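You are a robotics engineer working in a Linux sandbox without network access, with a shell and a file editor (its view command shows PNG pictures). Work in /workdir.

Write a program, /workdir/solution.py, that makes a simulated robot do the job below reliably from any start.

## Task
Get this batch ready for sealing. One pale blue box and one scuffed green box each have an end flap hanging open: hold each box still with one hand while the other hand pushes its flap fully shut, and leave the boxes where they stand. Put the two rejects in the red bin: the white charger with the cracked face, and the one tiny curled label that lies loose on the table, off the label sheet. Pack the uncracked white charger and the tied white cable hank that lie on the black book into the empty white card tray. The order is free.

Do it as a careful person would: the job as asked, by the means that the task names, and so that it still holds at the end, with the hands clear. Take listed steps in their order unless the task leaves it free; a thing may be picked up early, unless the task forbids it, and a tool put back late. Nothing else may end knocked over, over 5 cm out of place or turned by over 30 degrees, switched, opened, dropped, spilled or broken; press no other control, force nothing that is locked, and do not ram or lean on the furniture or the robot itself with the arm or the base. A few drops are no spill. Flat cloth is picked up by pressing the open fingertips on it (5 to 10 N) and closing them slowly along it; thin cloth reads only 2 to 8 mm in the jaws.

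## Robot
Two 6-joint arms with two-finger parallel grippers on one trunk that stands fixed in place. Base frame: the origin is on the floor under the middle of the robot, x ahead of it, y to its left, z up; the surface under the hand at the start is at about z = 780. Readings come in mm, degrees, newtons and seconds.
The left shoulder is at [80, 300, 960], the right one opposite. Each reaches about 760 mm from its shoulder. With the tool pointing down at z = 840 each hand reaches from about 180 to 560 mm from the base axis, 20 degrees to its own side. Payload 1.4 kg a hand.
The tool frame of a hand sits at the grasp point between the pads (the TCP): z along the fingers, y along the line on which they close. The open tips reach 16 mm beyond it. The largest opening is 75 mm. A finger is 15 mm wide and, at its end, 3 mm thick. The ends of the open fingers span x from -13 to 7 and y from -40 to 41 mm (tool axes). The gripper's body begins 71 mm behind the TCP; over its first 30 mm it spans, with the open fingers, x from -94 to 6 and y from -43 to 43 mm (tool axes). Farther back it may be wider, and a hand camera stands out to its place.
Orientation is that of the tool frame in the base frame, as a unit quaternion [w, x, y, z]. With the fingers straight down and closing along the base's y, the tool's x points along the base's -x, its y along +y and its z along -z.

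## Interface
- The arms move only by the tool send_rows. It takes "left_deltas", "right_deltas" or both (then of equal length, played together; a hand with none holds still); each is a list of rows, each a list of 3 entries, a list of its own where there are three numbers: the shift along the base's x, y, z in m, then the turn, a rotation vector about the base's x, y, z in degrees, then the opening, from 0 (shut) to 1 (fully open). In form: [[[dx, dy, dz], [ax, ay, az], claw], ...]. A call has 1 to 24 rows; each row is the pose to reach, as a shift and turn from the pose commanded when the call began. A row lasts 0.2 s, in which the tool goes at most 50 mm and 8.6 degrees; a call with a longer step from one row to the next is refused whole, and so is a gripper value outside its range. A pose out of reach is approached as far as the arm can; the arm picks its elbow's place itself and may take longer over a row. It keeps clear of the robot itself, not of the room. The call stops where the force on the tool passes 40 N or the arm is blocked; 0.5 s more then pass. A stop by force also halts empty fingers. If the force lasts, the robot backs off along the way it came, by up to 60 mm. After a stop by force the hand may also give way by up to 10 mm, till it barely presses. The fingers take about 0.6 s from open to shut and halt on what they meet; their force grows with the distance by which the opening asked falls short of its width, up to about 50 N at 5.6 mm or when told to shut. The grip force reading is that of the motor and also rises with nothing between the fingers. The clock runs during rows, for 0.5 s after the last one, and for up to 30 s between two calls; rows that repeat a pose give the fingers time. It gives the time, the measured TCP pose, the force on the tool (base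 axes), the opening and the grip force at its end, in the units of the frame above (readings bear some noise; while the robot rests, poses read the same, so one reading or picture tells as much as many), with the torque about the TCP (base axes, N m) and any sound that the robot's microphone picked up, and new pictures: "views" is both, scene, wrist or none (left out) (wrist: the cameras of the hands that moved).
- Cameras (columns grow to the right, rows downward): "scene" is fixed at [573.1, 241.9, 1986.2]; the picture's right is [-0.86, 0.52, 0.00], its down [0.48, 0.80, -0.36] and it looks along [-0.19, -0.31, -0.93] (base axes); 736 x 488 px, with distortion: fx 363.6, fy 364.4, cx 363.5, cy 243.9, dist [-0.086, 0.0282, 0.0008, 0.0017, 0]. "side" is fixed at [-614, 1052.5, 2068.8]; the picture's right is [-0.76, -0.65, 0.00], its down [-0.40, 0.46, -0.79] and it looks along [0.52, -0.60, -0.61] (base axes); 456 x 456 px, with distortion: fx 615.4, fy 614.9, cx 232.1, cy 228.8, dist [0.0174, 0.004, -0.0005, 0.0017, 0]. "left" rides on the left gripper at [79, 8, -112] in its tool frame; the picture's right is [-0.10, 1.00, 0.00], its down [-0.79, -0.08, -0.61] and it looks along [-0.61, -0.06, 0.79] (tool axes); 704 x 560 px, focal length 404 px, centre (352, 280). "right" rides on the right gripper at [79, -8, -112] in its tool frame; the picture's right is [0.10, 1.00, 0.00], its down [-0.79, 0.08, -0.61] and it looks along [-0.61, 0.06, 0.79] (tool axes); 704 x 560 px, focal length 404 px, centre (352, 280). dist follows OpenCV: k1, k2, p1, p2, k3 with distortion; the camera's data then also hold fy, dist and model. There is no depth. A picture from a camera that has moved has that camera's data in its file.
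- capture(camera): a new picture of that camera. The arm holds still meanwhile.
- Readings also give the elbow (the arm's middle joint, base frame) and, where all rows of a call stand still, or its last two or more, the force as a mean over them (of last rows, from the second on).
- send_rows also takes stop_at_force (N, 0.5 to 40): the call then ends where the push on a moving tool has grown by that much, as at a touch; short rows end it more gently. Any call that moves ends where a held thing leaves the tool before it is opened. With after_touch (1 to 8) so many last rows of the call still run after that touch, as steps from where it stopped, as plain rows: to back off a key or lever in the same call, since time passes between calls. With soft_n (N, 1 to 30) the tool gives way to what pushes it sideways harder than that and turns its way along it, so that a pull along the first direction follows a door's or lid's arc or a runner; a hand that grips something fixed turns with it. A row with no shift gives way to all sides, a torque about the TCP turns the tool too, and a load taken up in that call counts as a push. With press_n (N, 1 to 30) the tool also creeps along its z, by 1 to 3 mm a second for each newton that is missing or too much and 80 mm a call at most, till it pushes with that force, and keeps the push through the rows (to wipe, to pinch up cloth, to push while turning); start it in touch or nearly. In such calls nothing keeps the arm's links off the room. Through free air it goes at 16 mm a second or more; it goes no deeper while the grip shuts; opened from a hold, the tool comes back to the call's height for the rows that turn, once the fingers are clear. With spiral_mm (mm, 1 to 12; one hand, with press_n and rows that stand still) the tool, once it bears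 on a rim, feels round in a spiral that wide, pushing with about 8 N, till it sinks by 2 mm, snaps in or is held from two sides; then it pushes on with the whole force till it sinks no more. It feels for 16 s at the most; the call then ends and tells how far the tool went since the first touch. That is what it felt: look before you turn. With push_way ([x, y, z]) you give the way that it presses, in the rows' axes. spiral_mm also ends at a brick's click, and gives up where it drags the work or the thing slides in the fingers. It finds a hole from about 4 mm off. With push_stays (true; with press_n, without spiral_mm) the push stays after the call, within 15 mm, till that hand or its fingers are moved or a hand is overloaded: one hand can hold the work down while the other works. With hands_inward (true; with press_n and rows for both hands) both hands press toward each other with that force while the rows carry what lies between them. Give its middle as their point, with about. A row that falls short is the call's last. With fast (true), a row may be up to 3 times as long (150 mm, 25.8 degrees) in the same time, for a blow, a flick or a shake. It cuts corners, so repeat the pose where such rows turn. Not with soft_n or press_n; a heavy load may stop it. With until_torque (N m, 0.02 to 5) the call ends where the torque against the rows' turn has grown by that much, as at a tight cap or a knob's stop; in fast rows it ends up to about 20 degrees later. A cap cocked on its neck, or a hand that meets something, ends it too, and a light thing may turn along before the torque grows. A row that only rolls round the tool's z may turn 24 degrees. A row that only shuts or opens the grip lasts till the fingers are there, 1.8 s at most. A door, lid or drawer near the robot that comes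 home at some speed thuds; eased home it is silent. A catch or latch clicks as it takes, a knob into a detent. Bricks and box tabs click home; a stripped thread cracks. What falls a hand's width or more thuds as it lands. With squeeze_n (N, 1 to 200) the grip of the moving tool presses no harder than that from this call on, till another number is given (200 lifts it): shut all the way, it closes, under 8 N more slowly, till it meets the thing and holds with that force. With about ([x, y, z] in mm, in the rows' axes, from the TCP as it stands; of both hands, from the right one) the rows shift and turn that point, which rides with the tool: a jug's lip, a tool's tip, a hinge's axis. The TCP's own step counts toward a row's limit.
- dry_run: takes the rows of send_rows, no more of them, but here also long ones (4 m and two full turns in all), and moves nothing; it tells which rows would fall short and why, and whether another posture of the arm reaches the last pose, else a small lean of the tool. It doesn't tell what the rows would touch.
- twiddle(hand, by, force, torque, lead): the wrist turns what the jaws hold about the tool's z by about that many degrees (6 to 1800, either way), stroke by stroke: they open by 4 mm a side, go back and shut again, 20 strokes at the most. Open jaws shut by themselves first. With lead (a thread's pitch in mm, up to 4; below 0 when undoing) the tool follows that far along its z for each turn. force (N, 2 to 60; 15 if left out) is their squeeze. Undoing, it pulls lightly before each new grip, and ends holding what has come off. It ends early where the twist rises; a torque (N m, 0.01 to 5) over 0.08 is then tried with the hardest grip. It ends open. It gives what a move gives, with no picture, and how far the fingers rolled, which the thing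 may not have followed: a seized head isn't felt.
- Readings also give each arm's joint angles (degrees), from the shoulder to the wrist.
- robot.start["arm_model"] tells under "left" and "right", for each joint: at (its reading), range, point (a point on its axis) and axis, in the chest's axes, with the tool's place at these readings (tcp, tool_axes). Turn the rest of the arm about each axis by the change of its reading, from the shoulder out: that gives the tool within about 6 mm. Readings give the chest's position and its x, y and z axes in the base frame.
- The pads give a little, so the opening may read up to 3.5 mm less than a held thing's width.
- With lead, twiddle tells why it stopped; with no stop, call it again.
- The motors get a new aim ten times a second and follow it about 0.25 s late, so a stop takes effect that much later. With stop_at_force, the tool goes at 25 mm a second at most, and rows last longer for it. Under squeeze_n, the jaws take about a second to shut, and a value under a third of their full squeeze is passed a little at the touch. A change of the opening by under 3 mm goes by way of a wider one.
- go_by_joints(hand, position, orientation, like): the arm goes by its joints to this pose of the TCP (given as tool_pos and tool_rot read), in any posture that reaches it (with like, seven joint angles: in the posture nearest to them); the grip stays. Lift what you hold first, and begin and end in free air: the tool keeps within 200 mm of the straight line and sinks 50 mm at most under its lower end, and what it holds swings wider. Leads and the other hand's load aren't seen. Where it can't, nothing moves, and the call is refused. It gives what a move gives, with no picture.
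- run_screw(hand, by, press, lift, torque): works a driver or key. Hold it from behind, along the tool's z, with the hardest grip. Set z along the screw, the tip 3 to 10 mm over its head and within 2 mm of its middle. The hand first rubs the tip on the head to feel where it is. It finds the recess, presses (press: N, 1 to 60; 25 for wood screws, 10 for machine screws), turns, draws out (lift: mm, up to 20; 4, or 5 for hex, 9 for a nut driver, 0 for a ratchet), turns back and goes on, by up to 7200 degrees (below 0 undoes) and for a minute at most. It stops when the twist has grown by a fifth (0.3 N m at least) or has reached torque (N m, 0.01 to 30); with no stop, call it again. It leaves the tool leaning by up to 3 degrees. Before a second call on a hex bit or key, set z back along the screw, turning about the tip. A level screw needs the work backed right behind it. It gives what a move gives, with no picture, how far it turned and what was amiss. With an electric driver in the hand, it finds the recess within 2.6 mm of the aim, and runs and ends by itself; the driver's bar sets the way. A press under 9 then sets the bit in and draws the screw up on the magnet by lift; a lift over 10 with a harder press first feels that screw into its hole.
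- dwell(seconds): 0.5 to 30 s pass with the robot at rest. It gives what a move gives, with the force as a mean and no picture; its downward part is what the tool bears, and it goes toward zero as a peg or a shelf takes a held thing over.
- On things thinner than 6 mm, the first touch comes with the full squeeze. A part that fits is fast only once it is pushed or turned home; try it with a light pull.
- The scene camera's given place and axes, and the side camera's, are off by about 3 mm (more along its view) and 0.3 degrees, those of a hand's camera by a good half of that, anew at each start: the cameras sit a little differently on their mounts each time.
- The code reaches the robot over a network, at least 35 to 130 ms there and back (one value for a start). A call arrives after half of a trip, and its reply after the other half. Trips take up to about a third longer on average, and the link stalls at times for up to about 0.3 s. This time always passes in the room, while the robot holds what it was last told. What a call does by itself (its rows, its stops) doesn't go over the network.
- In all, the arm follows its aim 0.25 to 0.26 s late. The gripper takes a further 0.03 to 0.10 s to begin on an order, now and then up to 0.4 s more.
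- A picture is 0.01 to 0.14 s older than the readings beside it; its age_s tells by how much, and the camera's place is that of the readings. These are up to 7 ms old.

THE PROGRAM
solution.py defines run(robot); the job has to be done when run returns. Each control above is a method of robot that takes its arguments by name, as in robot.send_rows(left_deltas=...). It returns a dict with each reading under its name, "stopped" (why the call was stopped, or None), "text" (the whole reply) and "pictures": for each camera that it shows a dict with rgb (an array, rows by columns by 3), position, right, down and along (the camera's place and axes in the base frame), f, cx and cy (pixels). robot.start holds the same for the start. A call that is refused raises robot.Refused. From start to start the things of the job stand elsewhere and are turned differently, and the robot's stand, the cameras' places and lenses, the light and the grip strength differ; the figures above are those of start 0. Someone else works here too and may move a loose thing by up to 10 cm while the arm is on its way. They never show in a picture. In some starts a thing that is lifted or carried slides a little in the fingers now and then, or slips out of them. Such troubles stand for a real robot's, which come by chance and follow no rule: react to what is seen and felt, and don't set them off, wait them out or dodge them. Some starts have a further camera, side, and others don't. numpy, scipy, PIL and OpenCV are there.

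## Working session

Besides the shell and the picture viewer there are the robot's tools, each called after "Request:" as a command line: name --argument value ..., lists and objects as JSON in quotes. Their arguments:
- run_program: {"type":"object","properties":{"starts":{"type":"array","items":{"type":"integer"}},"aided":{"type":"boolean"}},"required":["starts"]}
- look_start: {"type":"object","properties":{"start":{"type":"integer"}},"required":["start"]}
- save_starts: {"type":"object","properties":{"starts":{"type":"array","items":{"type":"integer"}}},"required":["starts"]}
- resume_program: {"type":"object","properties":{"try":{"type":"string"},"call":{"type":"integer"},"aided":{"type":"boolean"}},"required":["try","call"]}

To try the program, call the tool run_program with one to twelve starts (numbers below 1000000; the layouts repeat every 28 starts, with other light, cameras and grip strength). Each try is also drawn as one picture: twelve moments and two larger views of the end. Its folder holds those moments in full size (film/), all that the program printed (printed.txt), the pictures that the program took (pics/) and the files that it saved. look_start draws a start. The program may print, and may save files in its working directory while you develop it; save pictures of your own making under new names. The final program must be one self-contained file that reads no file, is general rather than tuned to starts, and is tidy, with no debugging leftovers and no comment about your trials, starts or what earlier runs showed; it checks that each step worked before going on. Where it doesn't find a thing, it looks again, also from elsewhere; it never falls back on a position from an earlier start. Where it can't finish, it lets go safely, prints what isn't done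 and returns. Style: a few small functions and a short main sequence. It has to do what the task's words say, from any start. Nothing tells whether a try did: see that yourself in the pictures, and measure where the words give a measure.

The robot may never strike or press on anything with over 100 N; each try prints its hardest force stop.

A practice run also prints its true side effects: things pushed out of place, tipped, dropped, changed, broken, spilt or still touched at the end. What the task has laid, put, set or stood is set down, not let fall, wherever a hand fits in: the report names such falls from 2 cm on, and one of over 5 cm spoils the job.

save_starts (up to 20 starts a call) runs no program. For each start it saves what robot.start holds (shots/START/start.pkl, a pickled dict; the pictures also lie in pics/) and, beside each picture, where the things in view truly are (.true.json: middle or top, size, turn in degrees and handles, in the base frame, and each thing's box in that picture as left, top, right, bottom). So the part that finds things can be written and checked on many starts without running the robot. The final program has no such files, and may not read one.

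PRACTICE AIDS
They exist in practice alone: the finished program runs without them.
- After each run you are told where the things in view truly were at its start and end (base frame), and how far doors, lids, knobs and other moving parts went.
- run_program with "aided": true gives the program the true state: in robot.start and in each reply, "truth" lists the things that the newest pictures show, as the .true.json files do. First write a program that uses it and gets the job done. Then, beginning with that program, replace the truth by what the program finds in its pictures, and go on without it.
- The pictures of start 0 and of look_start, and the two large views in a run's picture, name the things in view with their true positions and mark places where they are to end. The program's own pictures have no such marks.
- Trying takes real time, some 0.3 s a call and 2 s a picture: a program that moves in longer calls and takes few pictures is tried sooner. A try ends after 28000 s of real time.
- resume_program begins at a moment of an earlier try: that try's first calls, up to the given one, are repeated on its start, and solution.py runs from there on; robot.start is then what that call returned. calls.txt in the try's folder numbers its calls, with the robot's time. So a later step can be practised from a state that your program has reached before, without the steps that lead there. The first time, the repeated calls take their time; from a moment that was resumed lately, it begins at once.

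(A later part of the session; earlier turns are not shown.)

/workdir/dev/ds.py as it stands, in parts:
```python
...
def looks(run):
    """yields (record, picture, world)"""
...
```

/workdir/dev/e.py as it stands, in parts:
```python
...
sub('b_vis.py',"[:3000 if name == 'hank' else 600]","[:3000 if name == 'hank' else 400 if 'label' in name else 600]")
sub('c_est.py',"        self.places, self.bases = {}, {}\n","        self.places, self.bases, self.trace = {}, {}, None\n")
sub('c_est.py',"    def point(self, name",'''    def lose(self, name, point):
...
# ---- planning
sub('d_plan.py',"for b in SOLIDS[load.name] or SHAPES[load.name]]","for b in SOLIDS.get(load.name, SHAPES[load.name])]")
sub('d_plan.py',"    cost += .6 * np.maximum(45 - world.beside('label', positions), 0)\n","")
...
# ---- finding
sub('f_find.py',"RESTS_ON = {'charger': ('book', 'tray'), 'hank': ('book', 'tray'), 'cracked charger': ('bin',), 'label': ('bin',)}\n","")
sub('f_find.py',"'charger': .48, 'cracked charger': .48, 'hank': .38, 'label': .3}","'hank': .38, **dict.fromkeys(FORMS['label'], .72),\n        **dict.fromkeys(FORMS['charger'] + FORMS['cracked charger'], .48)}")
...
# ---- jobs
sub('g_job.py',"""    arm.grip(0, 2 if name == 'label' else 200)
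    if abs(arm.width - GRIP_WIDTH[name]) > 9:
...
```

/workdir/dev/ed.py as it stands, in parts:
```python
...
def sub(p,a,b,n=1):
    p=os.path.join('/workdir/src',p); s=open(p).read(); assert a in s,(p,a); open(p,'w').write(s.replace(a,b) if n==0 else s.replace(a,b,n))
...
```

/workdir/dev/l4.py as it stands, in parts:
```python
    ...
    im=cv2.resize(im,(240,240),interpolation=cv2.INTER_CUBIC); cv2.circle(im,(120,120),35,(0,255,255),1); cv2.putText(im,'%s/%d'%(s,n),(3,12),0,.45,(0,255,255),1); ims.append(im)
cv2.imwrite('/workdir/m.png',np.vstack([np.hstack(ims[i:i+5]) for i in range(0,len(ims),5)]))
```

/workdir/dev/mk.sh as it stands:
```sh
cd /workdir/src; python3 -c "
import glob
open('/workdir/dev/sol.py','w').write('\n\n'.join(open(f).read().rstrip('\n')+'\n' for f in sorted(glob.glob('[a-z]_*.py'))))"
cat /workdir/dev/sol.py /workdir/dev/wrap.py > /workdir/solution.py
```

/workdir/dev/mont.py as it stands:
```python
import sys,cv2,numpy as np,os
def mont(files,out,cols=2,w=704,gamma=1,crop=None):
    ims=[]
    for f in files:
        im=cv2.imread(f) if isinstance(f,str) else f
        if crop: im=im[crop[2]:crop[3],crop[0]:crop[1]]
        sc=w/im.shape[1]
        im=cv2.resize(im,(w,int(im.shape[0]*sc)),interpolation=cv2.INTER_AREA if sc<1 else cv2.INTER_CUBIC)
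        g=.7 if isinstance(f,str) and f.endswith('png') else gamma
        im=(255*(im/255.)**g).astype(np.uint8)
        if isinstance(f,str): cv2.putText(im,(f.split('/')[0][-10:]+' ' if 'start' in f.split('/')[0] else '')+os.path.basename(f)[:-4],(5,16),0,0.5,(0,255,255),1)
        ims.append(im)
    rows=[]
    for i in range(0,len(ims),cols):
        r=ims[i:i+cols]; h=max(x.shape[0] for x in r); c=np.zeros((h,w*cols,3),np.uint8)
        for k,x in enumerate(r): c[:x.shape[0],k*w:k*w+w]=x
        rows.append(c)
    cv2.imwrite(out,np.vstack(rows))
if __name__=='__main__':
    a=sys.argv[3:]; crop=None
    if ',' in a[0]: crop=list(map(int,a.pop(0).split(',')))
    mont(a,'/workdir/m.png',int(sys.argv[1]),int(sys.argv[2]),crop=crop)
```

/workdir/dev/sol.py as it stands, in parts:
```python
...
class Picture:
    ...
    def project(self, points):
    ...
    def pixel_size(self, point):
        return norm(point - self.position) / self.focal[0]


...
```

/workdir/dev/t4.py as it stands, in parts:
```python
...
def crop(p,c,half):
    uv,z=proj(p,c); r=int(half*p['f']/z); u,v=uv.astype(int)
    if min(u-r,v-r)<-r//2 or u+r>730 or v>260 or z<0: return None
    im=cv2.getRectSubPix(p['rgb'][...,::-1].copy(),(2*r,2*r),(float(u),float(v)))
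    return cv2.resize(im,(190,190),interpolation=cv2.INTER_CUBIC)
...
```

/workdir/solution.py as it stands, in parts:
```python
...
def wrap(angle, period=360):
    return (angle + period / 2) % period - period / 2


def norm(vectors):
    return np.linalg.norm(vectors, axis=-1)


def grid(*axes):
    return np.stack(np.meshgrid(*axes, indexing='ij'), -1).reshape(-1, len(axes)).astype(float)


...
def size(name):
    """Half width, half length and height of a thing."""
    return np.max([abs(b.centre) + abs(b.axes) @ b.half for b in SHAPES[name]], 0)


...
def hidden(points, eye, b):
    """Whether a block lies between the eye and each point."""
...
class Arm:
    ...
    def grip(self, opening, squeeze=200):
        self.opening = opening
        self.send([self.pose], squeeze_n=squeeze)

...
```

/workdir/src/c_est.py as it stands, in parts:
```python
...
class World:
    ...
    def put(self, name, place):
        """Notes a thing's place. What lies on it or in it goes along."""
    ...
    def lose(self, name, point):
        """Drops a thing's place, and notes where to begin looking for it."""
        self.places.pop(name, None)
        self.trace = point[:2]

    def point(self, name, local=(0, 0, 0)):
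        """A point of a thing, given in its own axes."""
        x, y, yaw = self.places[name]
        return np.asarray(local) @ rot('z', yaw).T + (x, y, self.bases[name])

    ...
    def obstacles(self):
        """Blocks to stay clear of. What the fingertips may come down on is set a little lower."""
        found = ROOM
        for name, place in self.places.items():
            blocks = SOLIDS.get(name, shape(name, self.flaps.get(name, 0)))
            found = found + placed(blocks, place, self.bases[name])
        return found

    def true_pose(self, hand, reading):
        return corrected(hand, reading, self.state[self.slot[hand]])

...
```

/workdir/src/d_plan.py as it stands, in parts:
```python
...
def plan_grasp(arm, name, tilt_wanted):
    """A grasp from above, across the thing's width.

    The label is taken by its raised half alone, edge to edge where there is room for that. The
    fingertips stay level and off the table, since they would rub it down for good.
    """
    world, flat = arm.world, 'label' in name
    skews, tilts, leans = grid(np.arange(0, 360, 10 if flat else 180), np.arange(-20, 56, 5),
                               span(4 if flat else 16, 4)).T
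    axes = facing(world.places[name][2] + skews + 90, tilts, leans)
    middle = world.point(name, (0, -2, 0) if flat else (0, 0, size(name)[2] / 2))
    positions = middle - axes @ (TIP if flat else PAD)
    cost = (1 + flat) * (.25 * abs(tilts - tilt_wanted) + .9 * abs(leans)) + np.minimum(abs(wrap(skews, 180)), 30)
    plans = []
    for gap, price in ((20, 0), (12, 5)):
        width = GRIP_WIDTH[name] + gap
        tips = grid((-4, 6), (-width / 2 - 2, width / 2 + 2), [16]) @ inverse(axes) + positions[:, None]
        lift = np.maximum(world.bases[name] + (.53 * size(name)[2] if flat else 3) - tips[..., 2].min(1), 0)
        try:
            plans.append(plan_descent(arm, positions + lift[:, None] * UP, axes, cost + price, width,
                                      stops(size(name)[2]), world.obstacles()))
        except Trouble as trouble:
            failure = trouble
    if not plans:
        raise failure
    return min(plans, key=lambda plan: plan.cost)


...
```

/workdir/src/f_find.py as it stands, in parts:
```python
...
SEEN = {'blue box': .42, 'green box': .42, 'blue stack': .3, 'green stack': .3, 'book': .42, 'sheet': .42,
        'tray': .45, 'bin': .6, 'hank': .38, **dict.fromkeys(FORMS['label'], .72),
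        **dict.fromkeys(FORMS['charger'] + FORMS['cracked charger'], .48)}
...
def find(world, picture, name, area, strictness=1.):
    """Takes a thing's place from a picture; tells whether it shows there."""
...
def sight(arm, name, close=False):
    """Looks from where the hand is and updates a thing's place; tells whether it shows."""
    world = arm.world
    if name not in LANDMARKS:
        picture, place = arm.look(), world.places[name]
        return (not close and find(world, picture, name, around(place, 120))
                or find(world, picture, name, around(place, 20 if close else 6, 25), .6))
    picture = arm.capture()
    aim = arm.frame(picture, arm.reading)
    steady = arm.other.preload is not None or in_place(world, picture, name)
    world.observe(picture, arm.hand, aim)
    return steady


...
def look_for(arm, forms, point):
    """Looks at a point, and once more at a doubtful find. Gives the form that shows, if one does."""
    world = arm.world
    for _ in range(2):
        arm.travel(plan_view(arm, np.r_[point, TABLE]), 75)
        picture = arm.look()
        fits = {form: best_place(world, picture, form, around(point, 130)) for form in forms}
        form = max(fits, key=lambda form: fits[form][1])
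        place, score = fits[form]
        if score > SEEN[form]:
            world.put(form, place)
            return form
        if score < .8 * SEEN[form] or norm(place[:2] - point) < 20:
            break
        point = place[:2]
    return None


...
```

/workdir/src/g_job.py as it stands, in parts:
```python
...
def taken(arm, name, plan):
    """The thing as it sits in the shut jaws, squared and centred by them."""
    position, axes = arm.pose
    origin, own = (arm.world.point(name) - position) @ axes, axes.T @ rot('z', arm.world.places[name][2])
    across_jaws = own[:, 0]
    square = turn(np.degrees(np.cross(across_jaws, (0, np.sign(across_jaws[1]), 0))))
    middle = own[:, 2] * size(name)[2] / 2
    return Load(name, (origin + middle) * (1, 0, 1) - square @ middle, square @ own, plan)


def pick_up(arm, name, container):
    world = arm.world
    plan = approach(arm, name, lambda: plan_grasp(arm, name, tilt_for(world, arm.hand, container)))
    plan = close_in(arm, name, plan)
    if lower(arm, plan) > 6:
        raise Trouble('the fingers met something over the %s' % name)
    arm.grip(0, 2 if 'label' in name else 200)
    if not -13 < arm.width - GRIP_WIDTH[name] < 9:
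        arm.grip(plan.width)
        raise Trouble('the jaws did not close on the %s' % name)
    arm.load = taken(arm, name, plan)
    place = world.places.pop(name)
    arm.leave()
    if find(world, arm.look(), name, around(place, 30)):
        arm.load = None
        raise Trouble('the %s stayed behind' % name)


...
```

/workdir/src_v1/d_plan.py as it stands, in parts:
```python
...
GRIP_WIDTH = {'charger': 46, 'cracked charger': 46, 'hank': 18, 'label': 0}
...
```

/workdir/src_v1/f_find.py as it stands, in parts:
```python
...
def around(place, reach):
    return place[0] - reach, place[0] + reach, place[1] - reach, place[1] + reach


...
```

Request:
run_program --starts '[32,42,37,65,70,93]'

```text
start 32: the program ran to its end; ended at 184 s after 78 calls; force stops 0; side effects: none; picture: runs/037_start32/film.png
truly, at the start (base frame, mm): unsealed speaker box middle [570.0, -210.0, 811.0], turned -90.0 degrees; flap of the unsealed speaker box middle [479.0, -210.0, 801.0], turned to 51.4 degrees (shut 0.0, open 70.0); scuffed charger box middle [420.0, -40.0, 799.0], turned 0.0 degrees; flap of the scuffed charger box middle [420.0, -128.0, 802.0], turned to 47.6 degrees (shut 0.0, open 70.0); cracked wall charger middle [532.0, -370.0, 793.0], turned -15.0 degrees; reject bin top [502.0, -577.0, 784.0], turned 144.0 degrees; curled stray label middle [480.0, -350.0, 780.0], turned -90.0 degrees; wall charger middle [596.0, 219.0, 806.0], turned -74.0 degrees; card tray inside top [578.0, 36.0, 782.0], turned -159.0 degrees; tied cable hank middle [515.0, 207.0, 801.0], turned -169.0 degrees; curled stray label end middle [474.0, -350.0, 784.0], turned to -64.0 degrees (shut 0.0, open 90.0); tally book middle [550.0, 270.0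, 786.0], turned 0.0 degrees; pocket speaker middle [576.0, -210.0, 805.0], turned -90.0 degrees; rear flap of the scuffed charger box middle [420.0, 34.0, 796.0], turned to 0.0 degrees (shut 0.0, open 70.0); reject bin middle [502.0, -577.0, 842.0], turned 144.0 degrees; flap of the sealed charger box marked c middle [702.0, -321.0, 832.0], turned to 0.0 degrees (shut 0.0, open 70.0)
truly, at the end (base frame, mm): unsealed speaker box middle [570.0, -210.0, 811.0], turned -90.0 degrees; flap of the unsealed speaker box middle [479.0, -210.0, 801.0], turned to 51.4 degrees (shut 0.0, open 70.0); scuffed charger box middle [420.0, -40.0, 799.0], turned 0.0 degrees; flap of the scuffed charger box middle [420.0, -128.0, 802.0], turned to 47.6 degrees (shut 0.0, open 70.0); cracked wall charger middle [532.0, -370.0, 793.0], turned -15.0 degrees; reject bin top [502.0, -577.0, 784.0], turned 144.0 degrees; curled stray label middle [514.0, -608.0, 784.0], turned -43.0 degrees; wall charger middle [596.0, 219.0, 806.0], turned -74.0 degrees; card tray inside top [578.0, 36.0, 782.0], turned -159.0 degrees; tied cable hank middle [515.0, 207.0, 801.0], turned -169.0 degrees; reject bin middle [502.0, -577.0, 842.0], turned 144.0 degrees
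truly, parts that move: flap of the unsealed speaker box turns from 0 (shut) to 70 (open) degrees: 51.4 at the start, 51.4 to 51.4 on the way, 51.4 at the end; flap of the scuffed charger box turns from 0 (shut) to 70 (open) degrees: 47.6 at the start, 47.6 to 47.6 on the way, 47.6 at the end; curled stray label end turns from 0 (shut) to 90 (open) degrees: -64 at the start, -64 to -60.3 on the way, -60.3 at the end; rear flap of the scuffed charger box turns from 0 (shut) to 70 (open) degrees: 0 at the start, 0 to 0 on the way, 0 at the end; flap of the sealed charger box marked c turns from 0 (shut) to 70 (open) degrees: 0 at the start, 0 to 0 on the way, 0 at the end; flap of the sealed charger box marked b turns from 0 (shut) to 70 (open) degrees: 0 at the start, 0 to 0 on the way, 0 at the end; flap of the sealed speaker box marked f turns from 0 (shut) to 70 (open) degrees: -0 at the start, -0 to -0 on the way, -0 at the end; end of the label in the first column of the first  turns from 0 (shut) to 90 (open) degrees: -0 at the start, -0 to -0 on the way, -0 at the end

start 42: the program ran to its end; ended at 528 s after 135 calls; force stops 0; side effects: none; picture: runs/037_start42/film.png
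truly, at the start (base frame, mm): unsealed speaker box middle [570.0, -110.0, 811.0], turned -90.0 degrees; flap of the unsealed speaker box middle [479.0, -110.0, 801.0], turned to 51.4 degrees (shut 0.0, open 70.0); scuffed charger box middle [420.0, 60.0, 799.0], turned 0.0 degrees; flap of the scuffed charger box middle [420.0, -28.0, 802.0], turned to 47.6 degrees (shut 0.0, open 70.0); cracked wall charger middle [526.0, -216.0, 793.0], turned -162.0 degrees; reject bin top [483.0, -430.0, 784.0], turned 161.0 degrees; curled stray label middle [480.0, -250.0, 780.0], turned -90.0 degrees; wall charger middle [514.0, 407.0, 806.0], turned -127.0 degrees; card tray inside top [600.0, 33.0, 782.0], turned -121.0 degrees; tied cable hank middle [587.0, 324.0, 801.0], turned 116.0 degrees; rear flap of the scuffed charger box middle [420.0, 134.0, 796.0], turned to 0.0 degrees (shut 0.0, open 70.0); curled stray label end middle [474.0, -250.0, 784.0], turned to -64.0 degrees (shut 0.0, open 90.0); tally book middle [550.0, 370.0, 786.0], turned 0.0 degrees; reject bin middle [483.0, -430.0, 842.0], turned 161.0 degrees; card tray middle [420.0, 60.0, 796.0], turned 0.0 degrees; pocket speaker middle [576.0, -110.0, 805.0], turned -90.0 degrees
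truly, at the end (base frame, mm): unsealed speaker box middle [570.0, -110.0, 811.0], turned -90.0 degrees; flap of the unsealed speaker box middle [479.0, -110.0, 801.0], turned to 51.4 degrees (shut 0.0, open 70.0); scuffed charger box middle [420.0, 60.0, 799.0], turned 0.0 degrees; flap of the scuffed charger box middle [420.0, -28.0, 802.0], turned to 47.6 degrees (shut 0.0, open 70.0); cracked wall charger middle [526.0, -216.0, 793.0], turned -162.0 degrees; reject bin top [483.0, -430.0, 784.0], turned 161.0 degrees; curled stray label middle [508.0, -257.0, 785.0], turned 22.0 degrees; wall charger middle [514.0, 407.0, 806.0], turned -127.0 degrees; card tray inside top [600.0, 33.0, 782.0], turned -121.0 degrees; tied cable hank middle [587.0, 324.0, 801.0], turned 116.0 degrees; reject bin middle [483.0, -430.0, 842.0], turned 161.0 degrees
truly, parts that move: flap of the unsealed speaker box turns from 0 (shut) to 70 (open) degrees: 51.4 at the start, 51.4 to 51.4 on the way, 51.4 at the end; flap of the scuffed charger box turns from 0 (shut) to 70 (open) degrees: 47.6 at the start, 47.6 to 47.6 on the way, 47.6 at the end; rear flap of the scuffed charger box turns from 0 (shut) to 70 (open) degrees: 0 at the start, 0 to 0 on the way, 0 at the end; curled stray label end turns from 0 (shut) to 90 (open) degrees: -64 at the start, -93.2 to -64 on the way, -93.2 at the end; flap of the sealed speaker box marked f turns from 0 (shut) to 70 (open) degrees: -0 at the start, -0 to -0 on the way, -0 at the end; flap of the sealed charger box marked c turns from 0 (shut) to 70 (open) degrees: 0 at the start, 0 to 0 on the way, 0 at the end; end of the label in the first column of the first  turns from 0 (shut) to 90 (open) degrees: -0 at the start, -0 to -0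 on the way, -0 at the end; end of the label in the first column of the second turns from 0 (shut) to 90 (open) degrees: 0 at the start, 0 to 0 on the way, 0 at the end
Not done: bin the label, since the label was not found.

start 37: the program ran to its end; ended at 270 s after 92 calls; force stops 0; side effects: none; picture: runs/037_start37/film.png
truly, at the start (base frame, mm): unsealed speaker box middle [570.0, -160.0, 811.0], turned -90.0 degrees; flap of the unsealed speaker box middle [479.0, -160.0, 801.0], turned to 51.4 degrees (shut 0.0, open 70.0); scuffed charger box middle [420.0, 10.0, 799.0], turned 0.0 degrees; flap of the scuffed charger box middle [420.0, -78.0, 802.0], turned to 47.6 degrees (shut 0.0, open 70.0); cracked wall charger middle [547.0, -281.0, 793.0], turned 76.0 degrees; reject bin top [419.0, -446.0, 784.0], turned -177.0 degrees; curled stray label middle [480.0, -300.0, 780.0], turned -90.0 degrees; wall charger middle [511.0, 366.0, 806.0], turned 78.0 degrees; card tray inside top [588.0, 38.0, 782.0], turned 156.0 degrees; tied cable hank middle [524.0, 279.0, 801.0], turned 174.0 degrees; curled stray label end middle [474.0, -300.0, 784.0], turned to -64.0 degrees (shut 0.0, open 90.0); reject bin middle [419.0, -446.0, 842.0], turned -177.0 degrees; tally book middle [550.0, 320.0, 786.0], turned 0.0 degrees; rear flap of the scuffed charger box middle [420.0, 84.0, 796.0], turned to 0.0 degrees (shut 0.0, open 70.0); flap of the sealed charger box marked b middle [698.0, -269.0, 799.0], turned to 0.0 degrees (shut 0.0, open 70.0); seal end of the sealed speaker box marked f middle [711.0, -382.0, 903.0], turned to 90.0 degrees (shut 0.0, open 90.0)
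truly, at the end (base frame, mm): unsealed speaker box middle [570.0, -160.0, 811.0], turned -90.0 degrees; flap of the unsealed speaker box middle [479.0, -160.0, 801.0], turned to 51.4 degrees (shut 0.0, open 70.0); scuffed charger box middle [420.0, 10.0, 799.0], turned 0.0 degrees; flap of the scuffed charger box middle [420.0, -78.0, 802.0], turned to 47.6 degrees (shut 0.0, open 70.0); cracked wall charger middle [547.0, -281.0, 793.0], turned 76.0 degrees; reject bin top [419.0, -446.0, 784.0], turned -177.0 degrees; curled stray label middle [480.0, -300.0, 780.0], turned -90.0 degrees; wall charger middle [511.0, 366.0, 806.0], turned 78.0 degrees; card tray inside top [588.0, 38.0, 782.0], turned 156.0 degrees; tied cable hank middle [524.0, 279.0, 801.0], turned 174.0 degrees; reject bin middle [419.0, -446.0, 842.0], turned -177.0 degrees
truly, parts that move: flap of the unsealed speaker box turns from 0 (shut) to 70 (open) degrees: 51.4 at the start, 51.4 to 51.4 on the way, 51.4 at the end; flap of the scuffed charger box turns from 0 (shut) to 70 (open) degrees: 47.6 at the start, 47.6 to 47.6 on the way, 47.6 at the end; curled stray label end turns from 0 (shut) to 90 (open) degrees: -64 at the start, -64 to -64 on the way, -64 at the end; rear flap of the scuffed charger box turns from 0 (shut) to 70 (open) degrees: 0 at the start, 0 to 0 on the way, 0 at the end; flap of the sealed charger box marked b turns from 0 (shut) to 70 (open) degrees: 0 at the start, 0 to 0 on the way, 0 at the end; seal end of the sealed speaker box marked f turns from 0 (shut) to 90 (open) degrees: 90 at the start, 90 to 90 on the way, 90 at the end; flap of the loosely sealed speaker box turns from 0 (shut) to 70 (open) degrees: -0 at the start, -0 to -0 on the way, -0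 at the end; end of the label in the first column of the first  turns from 0 (shut) to 90 (open) degrees: -0 at the start, -0 to -0 on the way, -0 at the end
Not done: bin the label, since the label is no longer where it was.

start 65: the program ran to its end; ended at 323 s after 109 calls; force stops 0; side effects: none; picture: runs/037_start65/film.png
truly, at the start (base frame, mm): unsealed speaker box middle [570.0, -160.0, 811.0], turned -90.0 degrees; flap of the unsealed speaker box middle [479.0, -160.0, 801.0], turned to 51.4 degrees (shut 0.0, open 70.0); scuffed charger box middle [420.0, 10.0, 799.0], turned 0.0 degrees; flap of the scuffed charger box middle [420.0, -78.0, 802.0], turned to 47.6 degrees (shut 0.0, open 70.0); cracked wall charger middle [547.0, -281.0, 793.0], turned 76.0 degrees; reject bin top [419.0, -446.0, 784.0], turned -177.0 degrees; curled stray label middle [480.0, -300.0, 780.0], turned -90.0 degrees; wall charger middle [511.0, 366.0, 806.0], turned 78.0 degrees; card tray inside top [588.0, 38.0, 782.0], turned 156.0 degrees; tied cable hank middle [524.0, 279.0, 801.0], turned 174.0 degrees; curled stray label end middle [474.0, -300.0, 784.0], turned to -64.0 degrees (shut 0.0, open 90.0); reject bin middle [419.0, -446.0, 842.0], turned -177.0 degrees; tally book middle [550.0, 320.0, 786.0], turned 0.0 degrees; rear flap of the scuffed charger box middle [420.0, 84.0, 796.0], turned to 0.0 degrees (shut 0.0, open 70.0); seal label middle [696.0, -269.0, 811.0], turned 97.0 degrees; flap of the sealed charger box marked c middle [702.0, -271.0, 832.0], turned to 0.0 degrees (shut 0.0, open 70.0)
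truly, at the end (base frame, mm): unsealed speaker box middle [570.0, -160.0, 811.0], turned -90.0 degrees; flap of the unsealed speaker box middle [479.0, -160.0, 801.0], turned to 51.4 degrees (shut 0.0, open 70.0); scuffed charger box middle [420.0, 10.0, 799.0], turned 0.0 degrees; flap of the scuffed charger box middle [420.0, -78.0, 802.0], turned to 47.6 degrees (shut 0.0, open 70.0); cracked wall charger middle [547.0, -281.0, 793.0], turned 76.0 degrees; reject bin top [419.0, -446.0, 784.0], turned -177.0 degrees; curled stray label middle [480.0, -300.0, 780.0], turned -90.0 degrees; wall charger middle [511.0, 366.0, 806.0], turned 78.0 degrees; card tray inside top [588.0, 38.0, 782.0], turned 156.0 degrees; tied cable hank middle [524.0, 279.0, 801.0], turned 174.0 degrees; reject bin middle [419.0, -446.0, 842.0], turned -177.0 degrees
truly, parts that move: flap of the unsealed speaker box turns from 0 (shut) to 70 (open) degrees: 51.4 at the start, 51.4 to 51.4 on the way, 51.4 at the end; flap of the scuffed charger box turns from 0 (shut) to 70 (open) degrees: 47.6 at the start, 47.6 to 47.6 on the way, 47.6 at the end; curled stray label end turns from 0 (shut) to 90 (open) degrees: -64 at the start, -64 to -64 on the way, -64 at the end; rear flap of the scuffed charger box turns from 0 (shut) to 70 (open) degrees: 0 at the start, 0 to 0 on the way, 0 at the end; flap of the sealed charger box marked c turns from 0 (shut) to 70 (open) degrees: 0 at the start, 0 to 0 on the way, 0 at the end; seal end of the sealed speaker box marked f turns from 0 (shut) to 90 (open) degrees: 90 at the start, 90 to 90 on the way, 90 at the end; flap of the sealed speaker box marked f turns from 0 (shut) to 70 (open) degrees: -0 at the start, -0 to -0 on the way, -0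 at the end; end of the label in the first column of the first  turns from 0 (shut) to 90 (open) degrees: -0 at the start, -0 to -0 on the way, -0 at the end
Not done: bin the label, since the label is no longer where it was.

start 70: the program ran to its end; ended at 175 s after 67 calls; force stops 0; side effects: none; picture: runs/037_start70/film.png
truly, at the start (base frame, mm): unsealed speaker box middle [570.0, -110.0, 811.0], turned -90.0 degrees; flap of the unsealed speaker box middle [479.0, -110.0, 801.0], turned to 51.4 degrees (shut 0.0, open 70.0); scuffed charger box middle [420.0, 60.0, 799.0], turned 0.0 degrees; flap of the scuffed charger box middle [420.0, -28.0, 802.0], turned to 47.6 degrees (shut 0.0, open 70.0); cracked wall charger middle [526.0, -216.0, 793.0], turned -162.0 degrees; reject bin top [483.0, -430.0, 784.0], turned 161.0 degrees; curled stray label middle [480.0, -250.0, 780.0], turned -90.0 degrees; wall charger middle [514.0, 407.0, 806.0], turned -127.0 degrees; card tray inside top [600.0, 33.0, 782.0], turned -121.0 degrees; tied cable hank middle [587.0, 324.0, 801.0], turned 116.0 degrees; rear flap of the scuffed charger box middle [420.0, 134.0, 796.0], turned to 0.0 degrees (shut 0.0, open 70.0); tally book middle [550.0, 370.0, 786.0], turned 0.0 degrees; curled stray label end middle [474.0, -250.0, 784.0], turned to -64.0 degrees (shut 0.0, open 90.0); reject bin middle [483.0, -430.0, 842.0], turned 161.0 degrees; pocket speaker middle [576.0, -110.0, 805.0], turned -90.0 degrees; card tray middle [600.0, 33.0, 793.0], turned -121.0 degrees
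truly, at the end (base frame, mm): unsealed speaker box middle [570.0, -110.0, 811.0], turned -90.0 degrees; flap of the unsealed speaker box middle [479.0, -110.0, 801.0], turned to 51.4 degrees (shut 0.0, open 70.0); scuffed charger box middle [420.0, 60.0, 799.0], turned 0.0 degrees; flap of the scuffed charger box middle [420.0, -28.0, 802.0], turned to 47.6 degrees (shut 0.0, open 70.0); cracked wall charger middle [526.0, -216.0, 793.0], turned -162.0 degrees; reject bin top [483.0, -430.0, 784.0], turned 160.0 degrees; curled stray label middle [470.0, -468.0, 784.0], turned -110.0 degrees; wall charger middle [514.0, 407.0, 806.0], turned -127.0 degrees; card tray inside top [600.0, 33.0, 782.0], turned -121.0 degrees; tied cable hank middle [587.0, 324.0, 801.0], turned 116.0 degrees; curled stray label end middle [467.0, -467.0, 788.0], turned to -95.9 degrees (shut 0.0, open 90.0); reject bin middle [483.0, -430.0, 842.0], turned 160.0 degrees
truly, parts that move: flap of the unsealed speaker box turns from 0 (shut) to 70 (open) degrees: 51.4 at the start, 51.4 to 51.4 on the way, 51.4 at the end; flap of the scuffed charger box turns from 0 (shut) to 70 (open) degrees: 47.6 at the start, 47.6 to 47.6 on the way, 47.6 at the end; rear flap of the scuffed charger box turns from 0 (shut) to 70 (open) degrees: 0 at the start, 0 to 0 on the way, 0 at the end; curled stray label end turns from 0 (shut) to 90 (open) degrees: -64 at the start, -96.1 to -64 on the way, -95.9 at the end; seal end of the sealed speaker box marked f turns from 0 (shut) to 90 (open) degrees: 90 at the start, 90 to 90 on the way, 90 at the end; flap of the sealed speaker box marked f turns from 0 (shut) to 70 (open) degrees: -0 at the start, -0 to -0 on the way, -0 at the end; flap of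 the sealed charger box marked c turns from 0 (shut) to 70 (open) degrees: 0 at the start, 0 to 0 on the way, 0 at the end; end of the label in the first column of the first  turns from 0 (shut) to 90 (open) degrees: -0 at the start, -0 to -0 on the way, -0 at the end

start 93: the program ran to its end; ended at 282 s after 95 calls; force stops 0; side effects: none; picture: runs/037_start93/film.png
truly, at the start (base frame, mm): unsealed speaker box middle [570.0, -160.0, 811.0], turned -90.0 degrees; flap of the unsealed speaker box middle [479.0, -160.0, 801.0], turned to 51.4 degrees (shut 0.0, open 70.0); scuffed charger box middle [420.0, 10.0, 799.0], turned 0.0 degrees; flap of the scuffed charger box middle [420.0, -78.0, 802.0], turned to 47.6 degrees (shut 0.0, open 70.0); cracked wall charger middle [547.0, -281.0, 793.0], turned 76.0 degrees; reject bin top [419.0, -446.0, 784.0], turned -177.0 degrees; curled stray label middle [480.0, -300.0, 780.0], turned -90.0 degrees; wall charger middle [511.0, 366.0, 806.0], turned 78.0 degrees; card tray inside top [588.0, 38.0, 782.0], turned 156.0 degrees; tied cable hank middle [524.0, 279.0, 801.0], turned 174.0 degrees; curled stray label end middle [474.0, -300.0, 784.0], turned to -64.0 degrees (shut 0.0, open 90.0); reject bin middle [419.0, -446.0, 842.0], turned -177.0 degrees; tally book middle [550.0, 320.0, 786.0], turned 0.0 degrees; rear flap of the scuffed charger box middle [420.0, 84.0, 796.0], turned to 0.0 degrees (shut 0.0, open 70.0); flap of the sealed charger box marked b middle [698.0, -269.0, 799.0], turned to 0.0 degrees (shut 0.0, open 70.0); seal end of the sealed speaker box marked f middle [711.0, -382.0, 903.0], turned to 90.0 degrees (shut 0.0, open 90.0)
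truly, at the end (base frame, mm): unsealed speaker box middle [570.0, -160.0, 811.0], turned -90.0 degrees; flap of the unsealed speaker box middle [479.0, -160.0, 801.0], turned to 51.4 degrees (shut 0.0, open 70.0); scuffed charger box middle [420.0, 10.0, 799.0], turned 0.0 degrees; flap of the scuffed charger box middle [420.0, -78.0, 802.0], turned to 47.6 degrees (shut 0.0, open 70.0); cracked wall charger middle [547.0, -281.0, 793.0], turned 76.0 degrees; reject bin top [419.0, -446.0, 784.0], turned -177.0 degrees; curled stray label middle [480.0, -300.0, 780.0], turned -90.0 degrees; wall charger middle [511.0, 366.0, 806.0], turned 78.0 degrees; card tray inside top [588.0, 38.0, 782.0], turned 156.0 degrees; tied cable hank middle [524.0, 279.0, 801.0], turned 174.0 degrees; reject bin middle [419.0, -446.0, 842.0], turned -177.0 degrees
truly, parts that move: flap of the unsealed speaker box turns from 0 (shut) to 70 (open) degrees: 51.4 at the start, 51.4 to 51.4 on the way, 51.4 at the end; flap of the scuffed charger box turns from 0 (shut) to 70 (open) degrees: 47.6 at the start, 47.6 to 47.6 on the way, 47.6 at the end; curled stray label end turns from 0 (shut) to 90 (open) degrees: -64 at the start, -64 to -64 on the way, -64 at the end; rear flap of the scuffed charger box turns from 0 (shut) to 70 (open) degrees: 0 at the start, 0 to 0 on the way, 0 at the end; flap of the sealed charger box marked b turns from 0 (shut) to 70 (open) degrees: 0 at the start, 0 to 0 on the way, 0 at the end; seal end of the sealed speaker box marked f turns from 0 (shut) to 90 (open) degrees: 90 at the start, 90 to 90 on the way, 90 at the end; flap of the loosely sealed speaker box turns from 0 (shut) to 70 (open) degrees: -0 at the start, -0 to -0 on the way, -0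 at the end; end of the label in the first column of the first  turns from 0 (shut) to 90 (open) degrees: -0 at the start, -0 to -0 on the way, -0 at the end
Not done: bin the label, since the label is no longer where it was.
```

```bash
cd /workdir/dev; f() { awk '/> search right label/{f=1} f{print}' ../runs/$1/log.txt | grep -v "plan_route\|look " | cut -c1-130 | grep -v " G $" | head -$2; }; f 037_start42 44; echo ======; f 037_start37 24;  echo =====; f 037_start70 22
```

```text
> search right label label face down @31
    32  92.7 r 17 [ 116.9 -535.1  973.3] err [-2.2 -3.8  3.7] 1.0 F [ 1.2 -2.6  1.9] w 75.1  
    34  97.5 r 20 [ 447.2 -255.7  967.1] err [-1.8  1.4 -0.1] 0.5 F [-8.7 -1.4 -3.9] w 75.1  
  best 35 label [ 478.2 -248.   -90.4] 0.87 d  3.6s
  best 35 label face down [ 481.5 -248.3   -3.2] 0.74 d  3.2s
> pick_up right label bin @35
  plan_grasp right label [ 476.8 -246.9  802. ] head -0 tilt 5 lean -4 w 32 cost 21 slack 25 0.4s
    36 106.4 r 5 [ 472.2 -243.2  897. ] err [ 2.  -0.8  5.4] 0.6 F [ 1.  -0.5  2.2] w 31.9  
  best 37 label [ 477.6 -249.4  -89.6] 0.87 d [-0.5 -1.4  0.8] 4.5s
    38 113.5 r 2 [ 476.2 -248.3  825.1] err [1.8 3.  0.8] 0.4 F [-4.3 -0.1  1.3] w 31.9  
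  best 39 label [ 477.1 -250.5  -84.8] 0.78 d [-0.6 -1.   4.8] 5.1s
  =lower 1.2734989203991063
    44 LOST [ 471.8 -249.6  809.8] 0.0 stopped in row 5 (right hand): the held thing left the tool; the commanded pose is now the 
!! pick_up right label bin the label slipped from the fingers
    45 128.9 r 3 [ 470.6 -246.2  897. ] err [-3.  -1.7 -7.9] 1.3 F [ 1.1 -0.8 -1.9] w 0.0  
> search right label label face down @45
    46 130.7 r 5 [ 439.  -253.6  967.1] err [2.3 3.  3.8] 0.7 F [4.7 0.8 1.3] w 74.8  
  best 47 label [ 510.  -255.8 -152.7] 0.72 d  3.9s
  best 47 label face down [ 511.9 -261.2 -116.7] 0.64 d  3.4s
    48 139.4 r 3 [ 477.1 -259.1  967.1] err [-1.2 -2.3  4.5] 1.2 F [-4.4 -0.1 -3.2] w 74.8  
  best 49 label [ 510.  -256.  -148.7] 0.70 d  3.8s
  best 49 label face down [ 510.3 -262.6   21.4] 0.59 d  3.6s
    50 151.7 r 21 [ 115.4 -537.2  974.6] err [ 3.7 -1.  -1.4] 0.7 F [ 0.4 -2.8  0.8] w 74.8  
    53 158.0 r 25 [ 574.8 -297.1  960.2] err [-2.   3.7  4.9] 0.7 F [-2.2  0.1 -0.4] w 74.8  
    54 158.8 r 1 [ 574.8 -297.1  960.2] err [-0.3  1.1  2.7] 0.4 F [-2.1 -0.2  0.6] w 74.8  
  best 55 label [ 660.9 -385.1  161.7] 0.67 d  4.1s
  best 55 label face down [ 655.7 -390.   -47.6] 0.61 d  3.6s
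    56 169.2 r 9 [ 474.4 -367.1  967.1] err [  0.7  -2.5 -10.8] 1.2 F [ 9.3 -0.5  1.7] w 74.8  
    57 169.9 r 1 [ 474.4 -367.1  967.1] err [-2.8 -0.1 -4. ] 0.8 F [ 0.2  0.6 -1.3] w 74.8  
  best 58 label [ 582.1 -242.5  162.6] 0.35 d  4.4s
  best 58 label face down [ 577.3 -275.9  -89.8] 0.48 d  4.1s
    59 180.2 r 5 [ 435.2 -471.2  967.1] err [ 1.6 -0.5  2.4] 0.4 F [ 2.7 -0.5 -0.2] w 74.8  
  best 60 label [ 412.1 -595.6   93.3] 0.38 d  4.1s
  best 60 label face down [ 411.2 -594.8  -98.4] 0.45 d  3.6s
    61 189.8 r 5 [ 354.  -529.7  967.1] err [1.7 0.8 3.2] 0.4 F [ 0.4 -1.4  0.9] w 74.8  
  best 62 label [ 298.2 -643.9  116.5] 0.33 d  3.8s
  best 62 label face down [ 293.4 -600.4   -0.5] 0.38 d  3.6s
    63 199.6 r 8 [ 355.4 -364.6  922.8] err [-1.8 -0.   3.8] 0.7 F [ 2.5 -0.4  0.7] w 74.8  
  best 64 label [ 506.3 -254.5 -146.7] 0.46 d  4.9s
  best 64 label face down [ 507.7 -256.8  -56.3] 0.48 d  4.9s
    65 211.8 r 8 [ 356.2 -198.2  922.8] err [ 1.3 -0.3  1.7] 0.6 F [-1.2 -0.1  0.2] w 74.8  
  best 66 label [ 291.1  -80.9 -176. ] 0.41 d  4.5s
  best 66 label face down [291.3 -81.1   2.3] 0.56 d  4.1s
    67 222.9 r 9 [361.3 -26.9 922.8] err [ 0.6 -2.1  1.2] 0.2 F [-3.1 -4.  -0.9] w 74.8  
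======
> search right label label face down @30
    31  92.4 r 14 [  98.7 -552.7  979.1] err [-0.9 -3.1  2.6] 1.1 F [-0.7 -1.6  0.9] w 75.0  
    33  96.6 r 17 [ 422.1 -298.3  944.4] err [-4.5  2.5  0.1] 0.9 F [-3.1 -0.1 -1. ] w 75.0  
  best 34 label [ 478.1 -298.4  -87.6] 0.72 d  4.6s
  best 34 label face down [ 482.9 -298.  -179.3] 0.64 d  4.3s
> pick_up right label bin @34
  plan_grasp right label [ 476.1 -296.2  801.5] head 62 tilt 0 lean -4 w 32 cost 46 slack 22 2.1s
    35 110.9 r 13 [ 472.8 -294.5  896.5] err [4.7 0.6 5.7] 1.6 F [0.2 0.  2.1] w 31.6  
    36 111.6 r 1 [ 472.8 -294.5  896.5] err [ 0.3 -0.1 -0.9] 0.4 F [2.8 0.1 1.5] w 31.6  
  best 37 label [ 477.9 -297.5  -91.3] 0.78 d [-0.2  0.9 -3.6] 4.1s
    38 118.3 r 2 [ 476.  -295.1  824.6] err [1.  0.7 0.6] 0.3 F [-0.7  0.4  3.2] w 31.6  
  best 39 label [ 477.3 -297.1  -66.4] 0.25 d [-0.6  0.4 24.9] 5.8s
!! pick_up right label bin the label is no longer where it was
    40 126.7 r 1 [ 472.9 -293.2  896.5] err [ -4.5  -2.3 -13.1] 1.6 F [ 4.3  1.4 -2.3] w 31.6  
    41 127.4 r 1 [ 472.9 -293.2  896.5] err [-0.2 -0.   0.8] 0.3 F [ 1.8 -0.6 -2.7] w 31.6  
> pick_up right label bin @41
  plan_grasp right label [ 475.6 -295.1  801.5] head 69 tilt 0 lean -4 w 32 cost 43 slack 22 1.5s
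    42 130.4 r 4 [ 472.2 -293.8  896.5] err [ 2.1 -1.3  3.2] 0.5 F [4.6 0.6 1.1] w 31.6  
  best 43 label [ 480.9 -293.3 -179.7] 0.67 d [  3.    4.1 -88.4] 4.0s
  best 43 label [ 477.9 -297.6  -90.4] 0.64 d [-0.  -0.2  0.9] 0.6s
    44 137.6 r 2 [ 475.6 -295.3  824.6] err [2.3 1.6 9.5] 1.1 F [2.5 0.5 1.7] w 31.6  
    45 138.4 r 1 [ 475.6 -295.3  824.6] err [-1.8  0.4 -2.1] 0.4 F [-4.4 -0.8  1.1] w 31.6  
  best 46 label [ 497.9 -317.6 -103. ] 0.19 d [ 20.  -20.  -12.6] 5.3s
!! pick_up right label bin the label is no longer where it was
=====
> search right label label face down @32
    33  93.8 r 16 [ 112.  -535.4  975. ] err [-2.2 -3.   3.9] 1.0 F [ 1.3 -4.9  3.2] w 74.9  
    35  98.5 r 20 [ 445.2 -253.9  967.1] err [-0.4  1.2  3.2] 0.7 F [-4.9 -0.1 -2.1] w 74.9  
  best 36 label [ 475.2 -249.2  -90.9] 0.85 d  4.2s
  best 36 label face down [ 478.7 -249.3   -2.3] 0.77 d  3.5s
> pick_up right label bin @36
  plan_grasp right label [ 473.8 -248.1  802. ] head -1 tilt 5 lean -4 w 32 cost 20 slack 25 0.4s
    37 108.5 r 5 [ 469.2 -244.3  897. ] err [3.1 0.2 3.8] 0.8 F [ 0.4 -0.7  2.2] w 32.3  
  best 38 label [ 474.6 -250.5  -90.4] 0.87 d [-0.6 -1.2  0.5] 4.4s
    39 115.4 r 2 [ 473.2 -249.3  825.1] err [-0.2  2.6 -1. ] 0.3 F [-0.2 -0.3  1.2] w 32.3  
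  best 40 label [ 473.7 -251.1  -89.2] 0.74 d [-0.9 -0.7  1.2] 5.9s
  =lower -1.5755806969292507
    44 127.0 r 1 [ 471.1 -250.5  800.4] err [-0.3  0.1 -0.9] 0.2 F [0.6 0.2 0.2] w 0.0 G ['stopped in row 1 (right hand): the held
    45 130.7 r 5 [ 467.6 -246.4  897. ] err [-1.3 -2.1 -7.7] 1.1 F [ 3.4 -0.4 -1.7] w 0.0  
  best 46 label [ 503.6 -267.3  -20.3] 0.43 d  4.5s
> set_down right bin @46
  plan_set_down right bin [ 464.5 -477.4  805.9] head 69 tilt -10 lean 0 w 19 cost 8 slack 9 5.7s
    47 144.5 r 14 [ 477.7 -466.3  970.4] err [ 1.   4.1 11. ] 1.6 F [-1.6 -0.1 -1.2] w 0.0  
    48 145.2 r 1 [ 477.7 -466.3  970.4] err [-0.1 -0.   0. ] 0.4 F [-2.2  1.4 -0.8] w 0.0  
  best 49 bin [ 481.6 -434.5  160.4] 0.99 d [-1. -5.  1.] 0.1s
  best 49 bin [ 478.6 -443.5  160.4] 0.98 d [ -4. -14.   1.] 0.2s
  =in_place True
```

```bash
cd /workdir/dev; cat > crop.py <<'E'
"""python3 crop.py x y run:n,n,... : crops around a table point"""
import sys
from ds import *
P=np.array([float(sys.argv[1]),float(sys.argv[2]),782.]); ims=[]; R=float(os.environ.get('R',30))
for a in sys.argv[3:]:
    if '@' in a: P=np.array([*map(float,a[1:].split(',')),782.]); continue
    run,ns=a.split(':'); ns=list(map(int,ns.split(',')))
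    for l,get in looks(run):
        if l['n'] in ns:
            p,W=get(); u=p.project(P); r=int(R/p.pixel_size(P))
            im=cv2.getRectSubPix(p.rgb[...,::-1].copy(),(2*r,2*r),tuple(map(float,u))); im=(255*(cv2.resize(im,(200,200),interpolation=cv2.INTER_CUBIC)/255)**.7).astype(np.uint8)
            cv2.putText(im,run[2:3]+run[9:]+':%d'%l['n'],(3,15),0,.5,(0,255,255),1); ims.append(im)
ims+=[0*ims[0]]*(-len(ims)%6); cv2.imwrite('/workdir/m.png',np.vstack([np.hstack(ims[i:i+6]) for i in range(0,len(ims),6)]))
E
python3 crop.py 477 -299 037_start37:34,37,39,43,46 @477,-250 032_start42:38,40 037_start42:39 @508,-257 037_start42:47,49,64 @470,-468 037_start70:63,64,65,66,67
```

```text
(no output)
```

View /workdir/m.png

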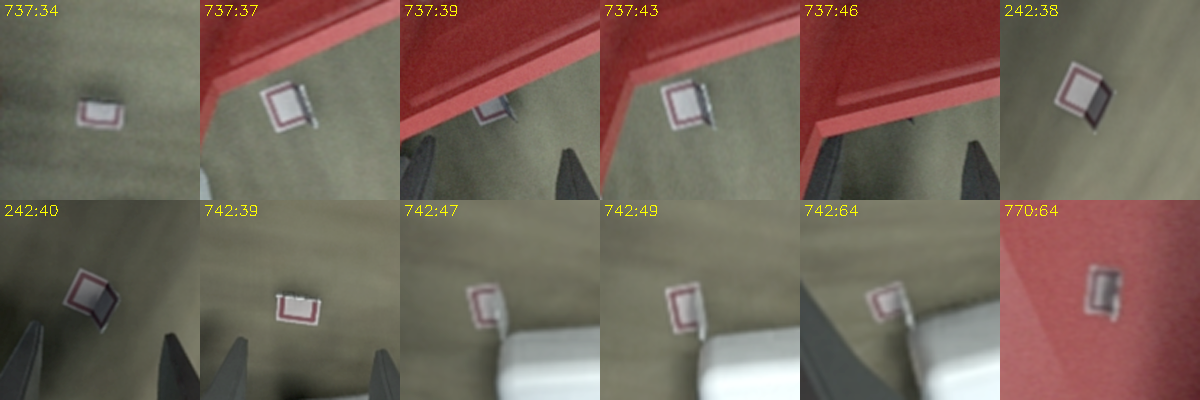

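```bash
cd /workdir/dev; python3 - <<'E'
from ed import *
sub('d_plan.py',"""    The label is taken by its raised half alone, edge to edge where there is room for that. The
    fingertips stay level and off the table, since they would rub it down for good.
""","""    The label is pinched by the faces of its raised half, or by its edges if it lies face down.
    The fingertips stay level and off the table, since they would rub it down for good.
""")
sub('d_plan.py',"""    cost = (1 + flat) * (.25 * abs(tilts - tilt_wanted) + .9 * abs(leans)) + np.minimum(abs(wrap(skews, 180)), 30)
""","""    cost = (1 + flat) * (.25 * abs(tilts - tilt_wanted) + .9 * abs(leans))
    cost += .4 * abs(wrap(skews - 90 * (name == 'label'), 180))
""")
sub('g_job.py',"across_jaws = own[:, 0]","across_jaws = own[:, abs(own[1]).argmax()]")
sub('g_job.py',"""    arm.grip(0, 2 if 'label' in name else 200)
    if not -13 < arm.width - GRIP_WIDTH[name] < 9:
        arm.grip(plan.width)
""","""    arm.grip(0, 2 if 'label' in name else 200)
    if not -13 < arm.width - GRIP_WIDTH[name] < 9:
        arm.grip(plan.width)
        world.lose(name, world.places[name])
""")
sub('c_est.py',"""    def true_pose(self""","""    def screened(self, name, eye):
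        \"\"\"Whether something taller stands between an eye and a part of a thing.\"\"\"
        points = self.point(name, grid((-1, 1), (-1, 1), [1]) * size(name))
        return any(hidden(points, eye, b).any() for b in self.obstacles()
                   if b.centre[2] + b.half[2] > points[0, 2] + 10)

    def true_pose(self""")
sub('f_find.py',"""        return (not close and find(world, picture, name, around(place, 120))
""","""        return (world.screened(name, picture.position)
                or not close and find(world, picture, name, around(place, 120))
""")
sub('f_find.py',"""and updates a thing's place; tells whether it shows.""","""and updates a thing's place; tells whether it may still be there.""")
sub('f_find.py',"""        if score > SEEN[form]:
            world.put(form, place)""","""        fell_here = world.trace is not None and norm(place[:2] - world.trace) < 60
        if score > SEEN[form] * (.85 if fell_here else 1):
            world.put(form, place)""")
E
sh mk.sh; echo "ONLY=['label']" >> ../solution.py; (python3 tp.py l 0 1 2 3 4 5 6 7 8 9 10 11 12 13 > /tmp/l1.txt & python3 tp.py l 14 15 16 18 19 20 21 22 23 24 25 26 27 > /tmp/l2.txt; wait); cat /tmp/l1.txt /tmp/l2.txt | sed 's/| crack.*>/| >/'; grep "best 3[45] label" ../runs/032_start38/log.txt
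```

```text
0 label: c6 h90 t-0 l0 z800 sl29 rm7 > c11 h-51 t-10 l0 z805 sl8 rm8 d10 | > c14 h-51 t-0 l0 z818 sl9 rm9 d35 13s
1 label: c7 h90 t-0 l0 z800 sl21 rm7 > c25 h-147 t-10 l16 z807 sl6 rm3 d19 | > c39 h-147 t-10 l16 z825 sl2 rm3 d40 8s
2 label: c6 h90 t-0 l0 z800 sl28 rm7 > c5 h-4 t20 l0 z806 sl32 rm9 d20 | > c6 h-4 t20 l0 z807 sl29 rm8 d10 5s
3 label: c26 h-90 t-0 l0 z800 sl25 rm2 > c5 h-24 t20 l0 z806 sl31 rm9 d20 | > c9 h-24 t20 l0 z809 sl27 rm7 d15 7s
4 label: c7 h90 t-0 l0 z800 sl21 rm7 > c10 h54 t-10 l-16 z805 sl13 rm9 d19 | > c12 h-116 t20 l16 z810 sl12 rm5 d16 9s
5 label: c6 h90 t-0 l0 z800 sl25 rm7 > c5 h-6 t20 l0 z806 sl29 rm9 d20 | > c6 h-6 t20 l0 z807 sl27 rm8 d10 5s
6 label: c6 h-90 t-0 l0 z800 sl25 rm7 > c11 h-116 t30 l16 z805 sl10 rm10 d34 | > c19 h-106 t40 l16 z814 sl16 rm6 d22 9s
7 label: c6 h90 t-0 l0 z800 sl26 rm7 > c7 h56 t-10 l0 z805 sl9 rm9 d10 | > c6 h-124 t-0 l0 z803 sl8 rm9 d0 5s
8 label: c7 h-90 t-0 l0 z800 sl19 rm7 > c7 h-128 t-10 l-0 z805 sl9 rm8 d10 | > c8 h52 t20 l0 z806 sl9 rm9 d5 7s
9 label: c22 h100 t-10 l0 z801 sl23 rm3 > c5 h83 t-10 l0 z805 sl13 rm8 d0 | > c6 h-87 t10 l-0 z804 sl12 rm9 d0 5s
10 label: c16 h70 t-0 l0 z800 sl15 rm6 > c6 h-37 t20 l0 z805 sl24 rm9 d20 | > c11 h-37 t20 l0 z817 sl23 rm9 d30 6s
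11 label: c9 h-90 t-5 l0 z801 sl29 rm7 > c9 h-104 t-10 l0 z805 sl8 rm8 d5 | > c17 h76 t-0 l0 z810 sl5 rm3 d15 13s
12 label: c6 h90 t-0 l0 z800 sl29 rm7 > c7 h89 t-0 l0 z804 sl8 rm9 d0 | > c13 h-91 t-10 l0 z810 sl9 rm7 d15 9s
13 label: c7 h90 t-0 l0 z800 sl21 rm6 > c10 h85 t-10 l-16 z805 sl14 rm7 d19 | > c20 h95 t-10 l-16 z822 sl7 rm4 d25 8s
14 label: c14 h100 t-5 l0 z801 sl21 rm6 > c7 h71 t-10 l0 z805 sl8 rm8 d5 | > c7 h-109 t10 l0 z804 sl8 rm9 d0 6s
15 label: c7 h90 t-0 l0 z800 sl21 rm7 > c10 h-53 t-10 l0 z805 sl9 rm8 d10 | > c13 h-63 t-10 l0 z807 sl9 rm2 d10 13s
16 label: c7 h-90 t-0 l0 z800 sl19 rm7 > c6 h24 t20 l0 z806 sl22 rm9 d20 | > c6 h24 t20 l0 z812 sl20 rm9 d8 5s
18 label: c13 h90 t-5 l0 z801 sl28 rm4 > c8 h1 t-10 l-0 z805 sl9 rm8 d5 | > c12 h1 t-0 l0 z811 sl9 rm7 d8 9s
19 label: c7 h90 t-0 l0 z800 sl21 rm7 > c7 h75 t-10 l0 z805 sl13 rm8 d10 | > c9 h-95 t20 l0 z813 sl14 rm9 d9 6s
20 label: c6 h90 t-0 l0 z800 sl29 rm7 > c4 h69 t-10 l0 z805 sl13 rm9 d10 | > c11 h69 t20 l0 z812 sl8 rm9 d11 7s
21 label: c6 h90 t-0 l0 z800 sl24 rm7 > c6 h-9 t20 l0 z806 sl26 rm9 d20 | > c8 h-9 t20 l0 z807 sl19 rm8 d10 5s
22 label: c6 h-90 t-0 l0 z800 sl29 rm7 > c11 h32 t-10 l0 z805 sl10 rm8 d10 | > c15 h22 t-0 l0 z821 sl9 rm9 d40 14s
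23 label: c6 h90 t-0 l0 z800 sl30 rm7 > c13 h-100 t-10 l0 z805 sl8 rm8 d10 | > c15 h-0 t10 l0 z817 sl17 rm5 d35 13s
24 label: c9 h-90 t5 l0 z801 sl22 rm7 > c5 h-76 t30 l0 z806 sl15 rm9 d25 | > c10 h-66 t40 l0 z807 sl32 rm3 d10 7s
25 label: c9 h-90 t5 l0 z801 sl21 rm7 > c5 h-2 t10 l0 z805 sl20 rm9 d5 | > c7 h-2 t20 l0 z809 sl29 rm9 d15 5s
26 label: c11 h80 t-0 l0 z800 sl18 rm6 > c6 h75 t0 l-16 z804 sl18 rm10 d16 | > c14 h65 t20 l-16 z811 sl16 rm5 d17 9s
27 label: c14 h100 t-5 l0 z801 sl21 rm6 > c9 h-2 t-10 l0 z805 sl9 rm9 d5 | > c14 h-2 t-0 l0 z808 sl9 rm5 d10 12s
```

```bash
cd /workdir/dev; sh mk.sh
```

```text
(no output)
```

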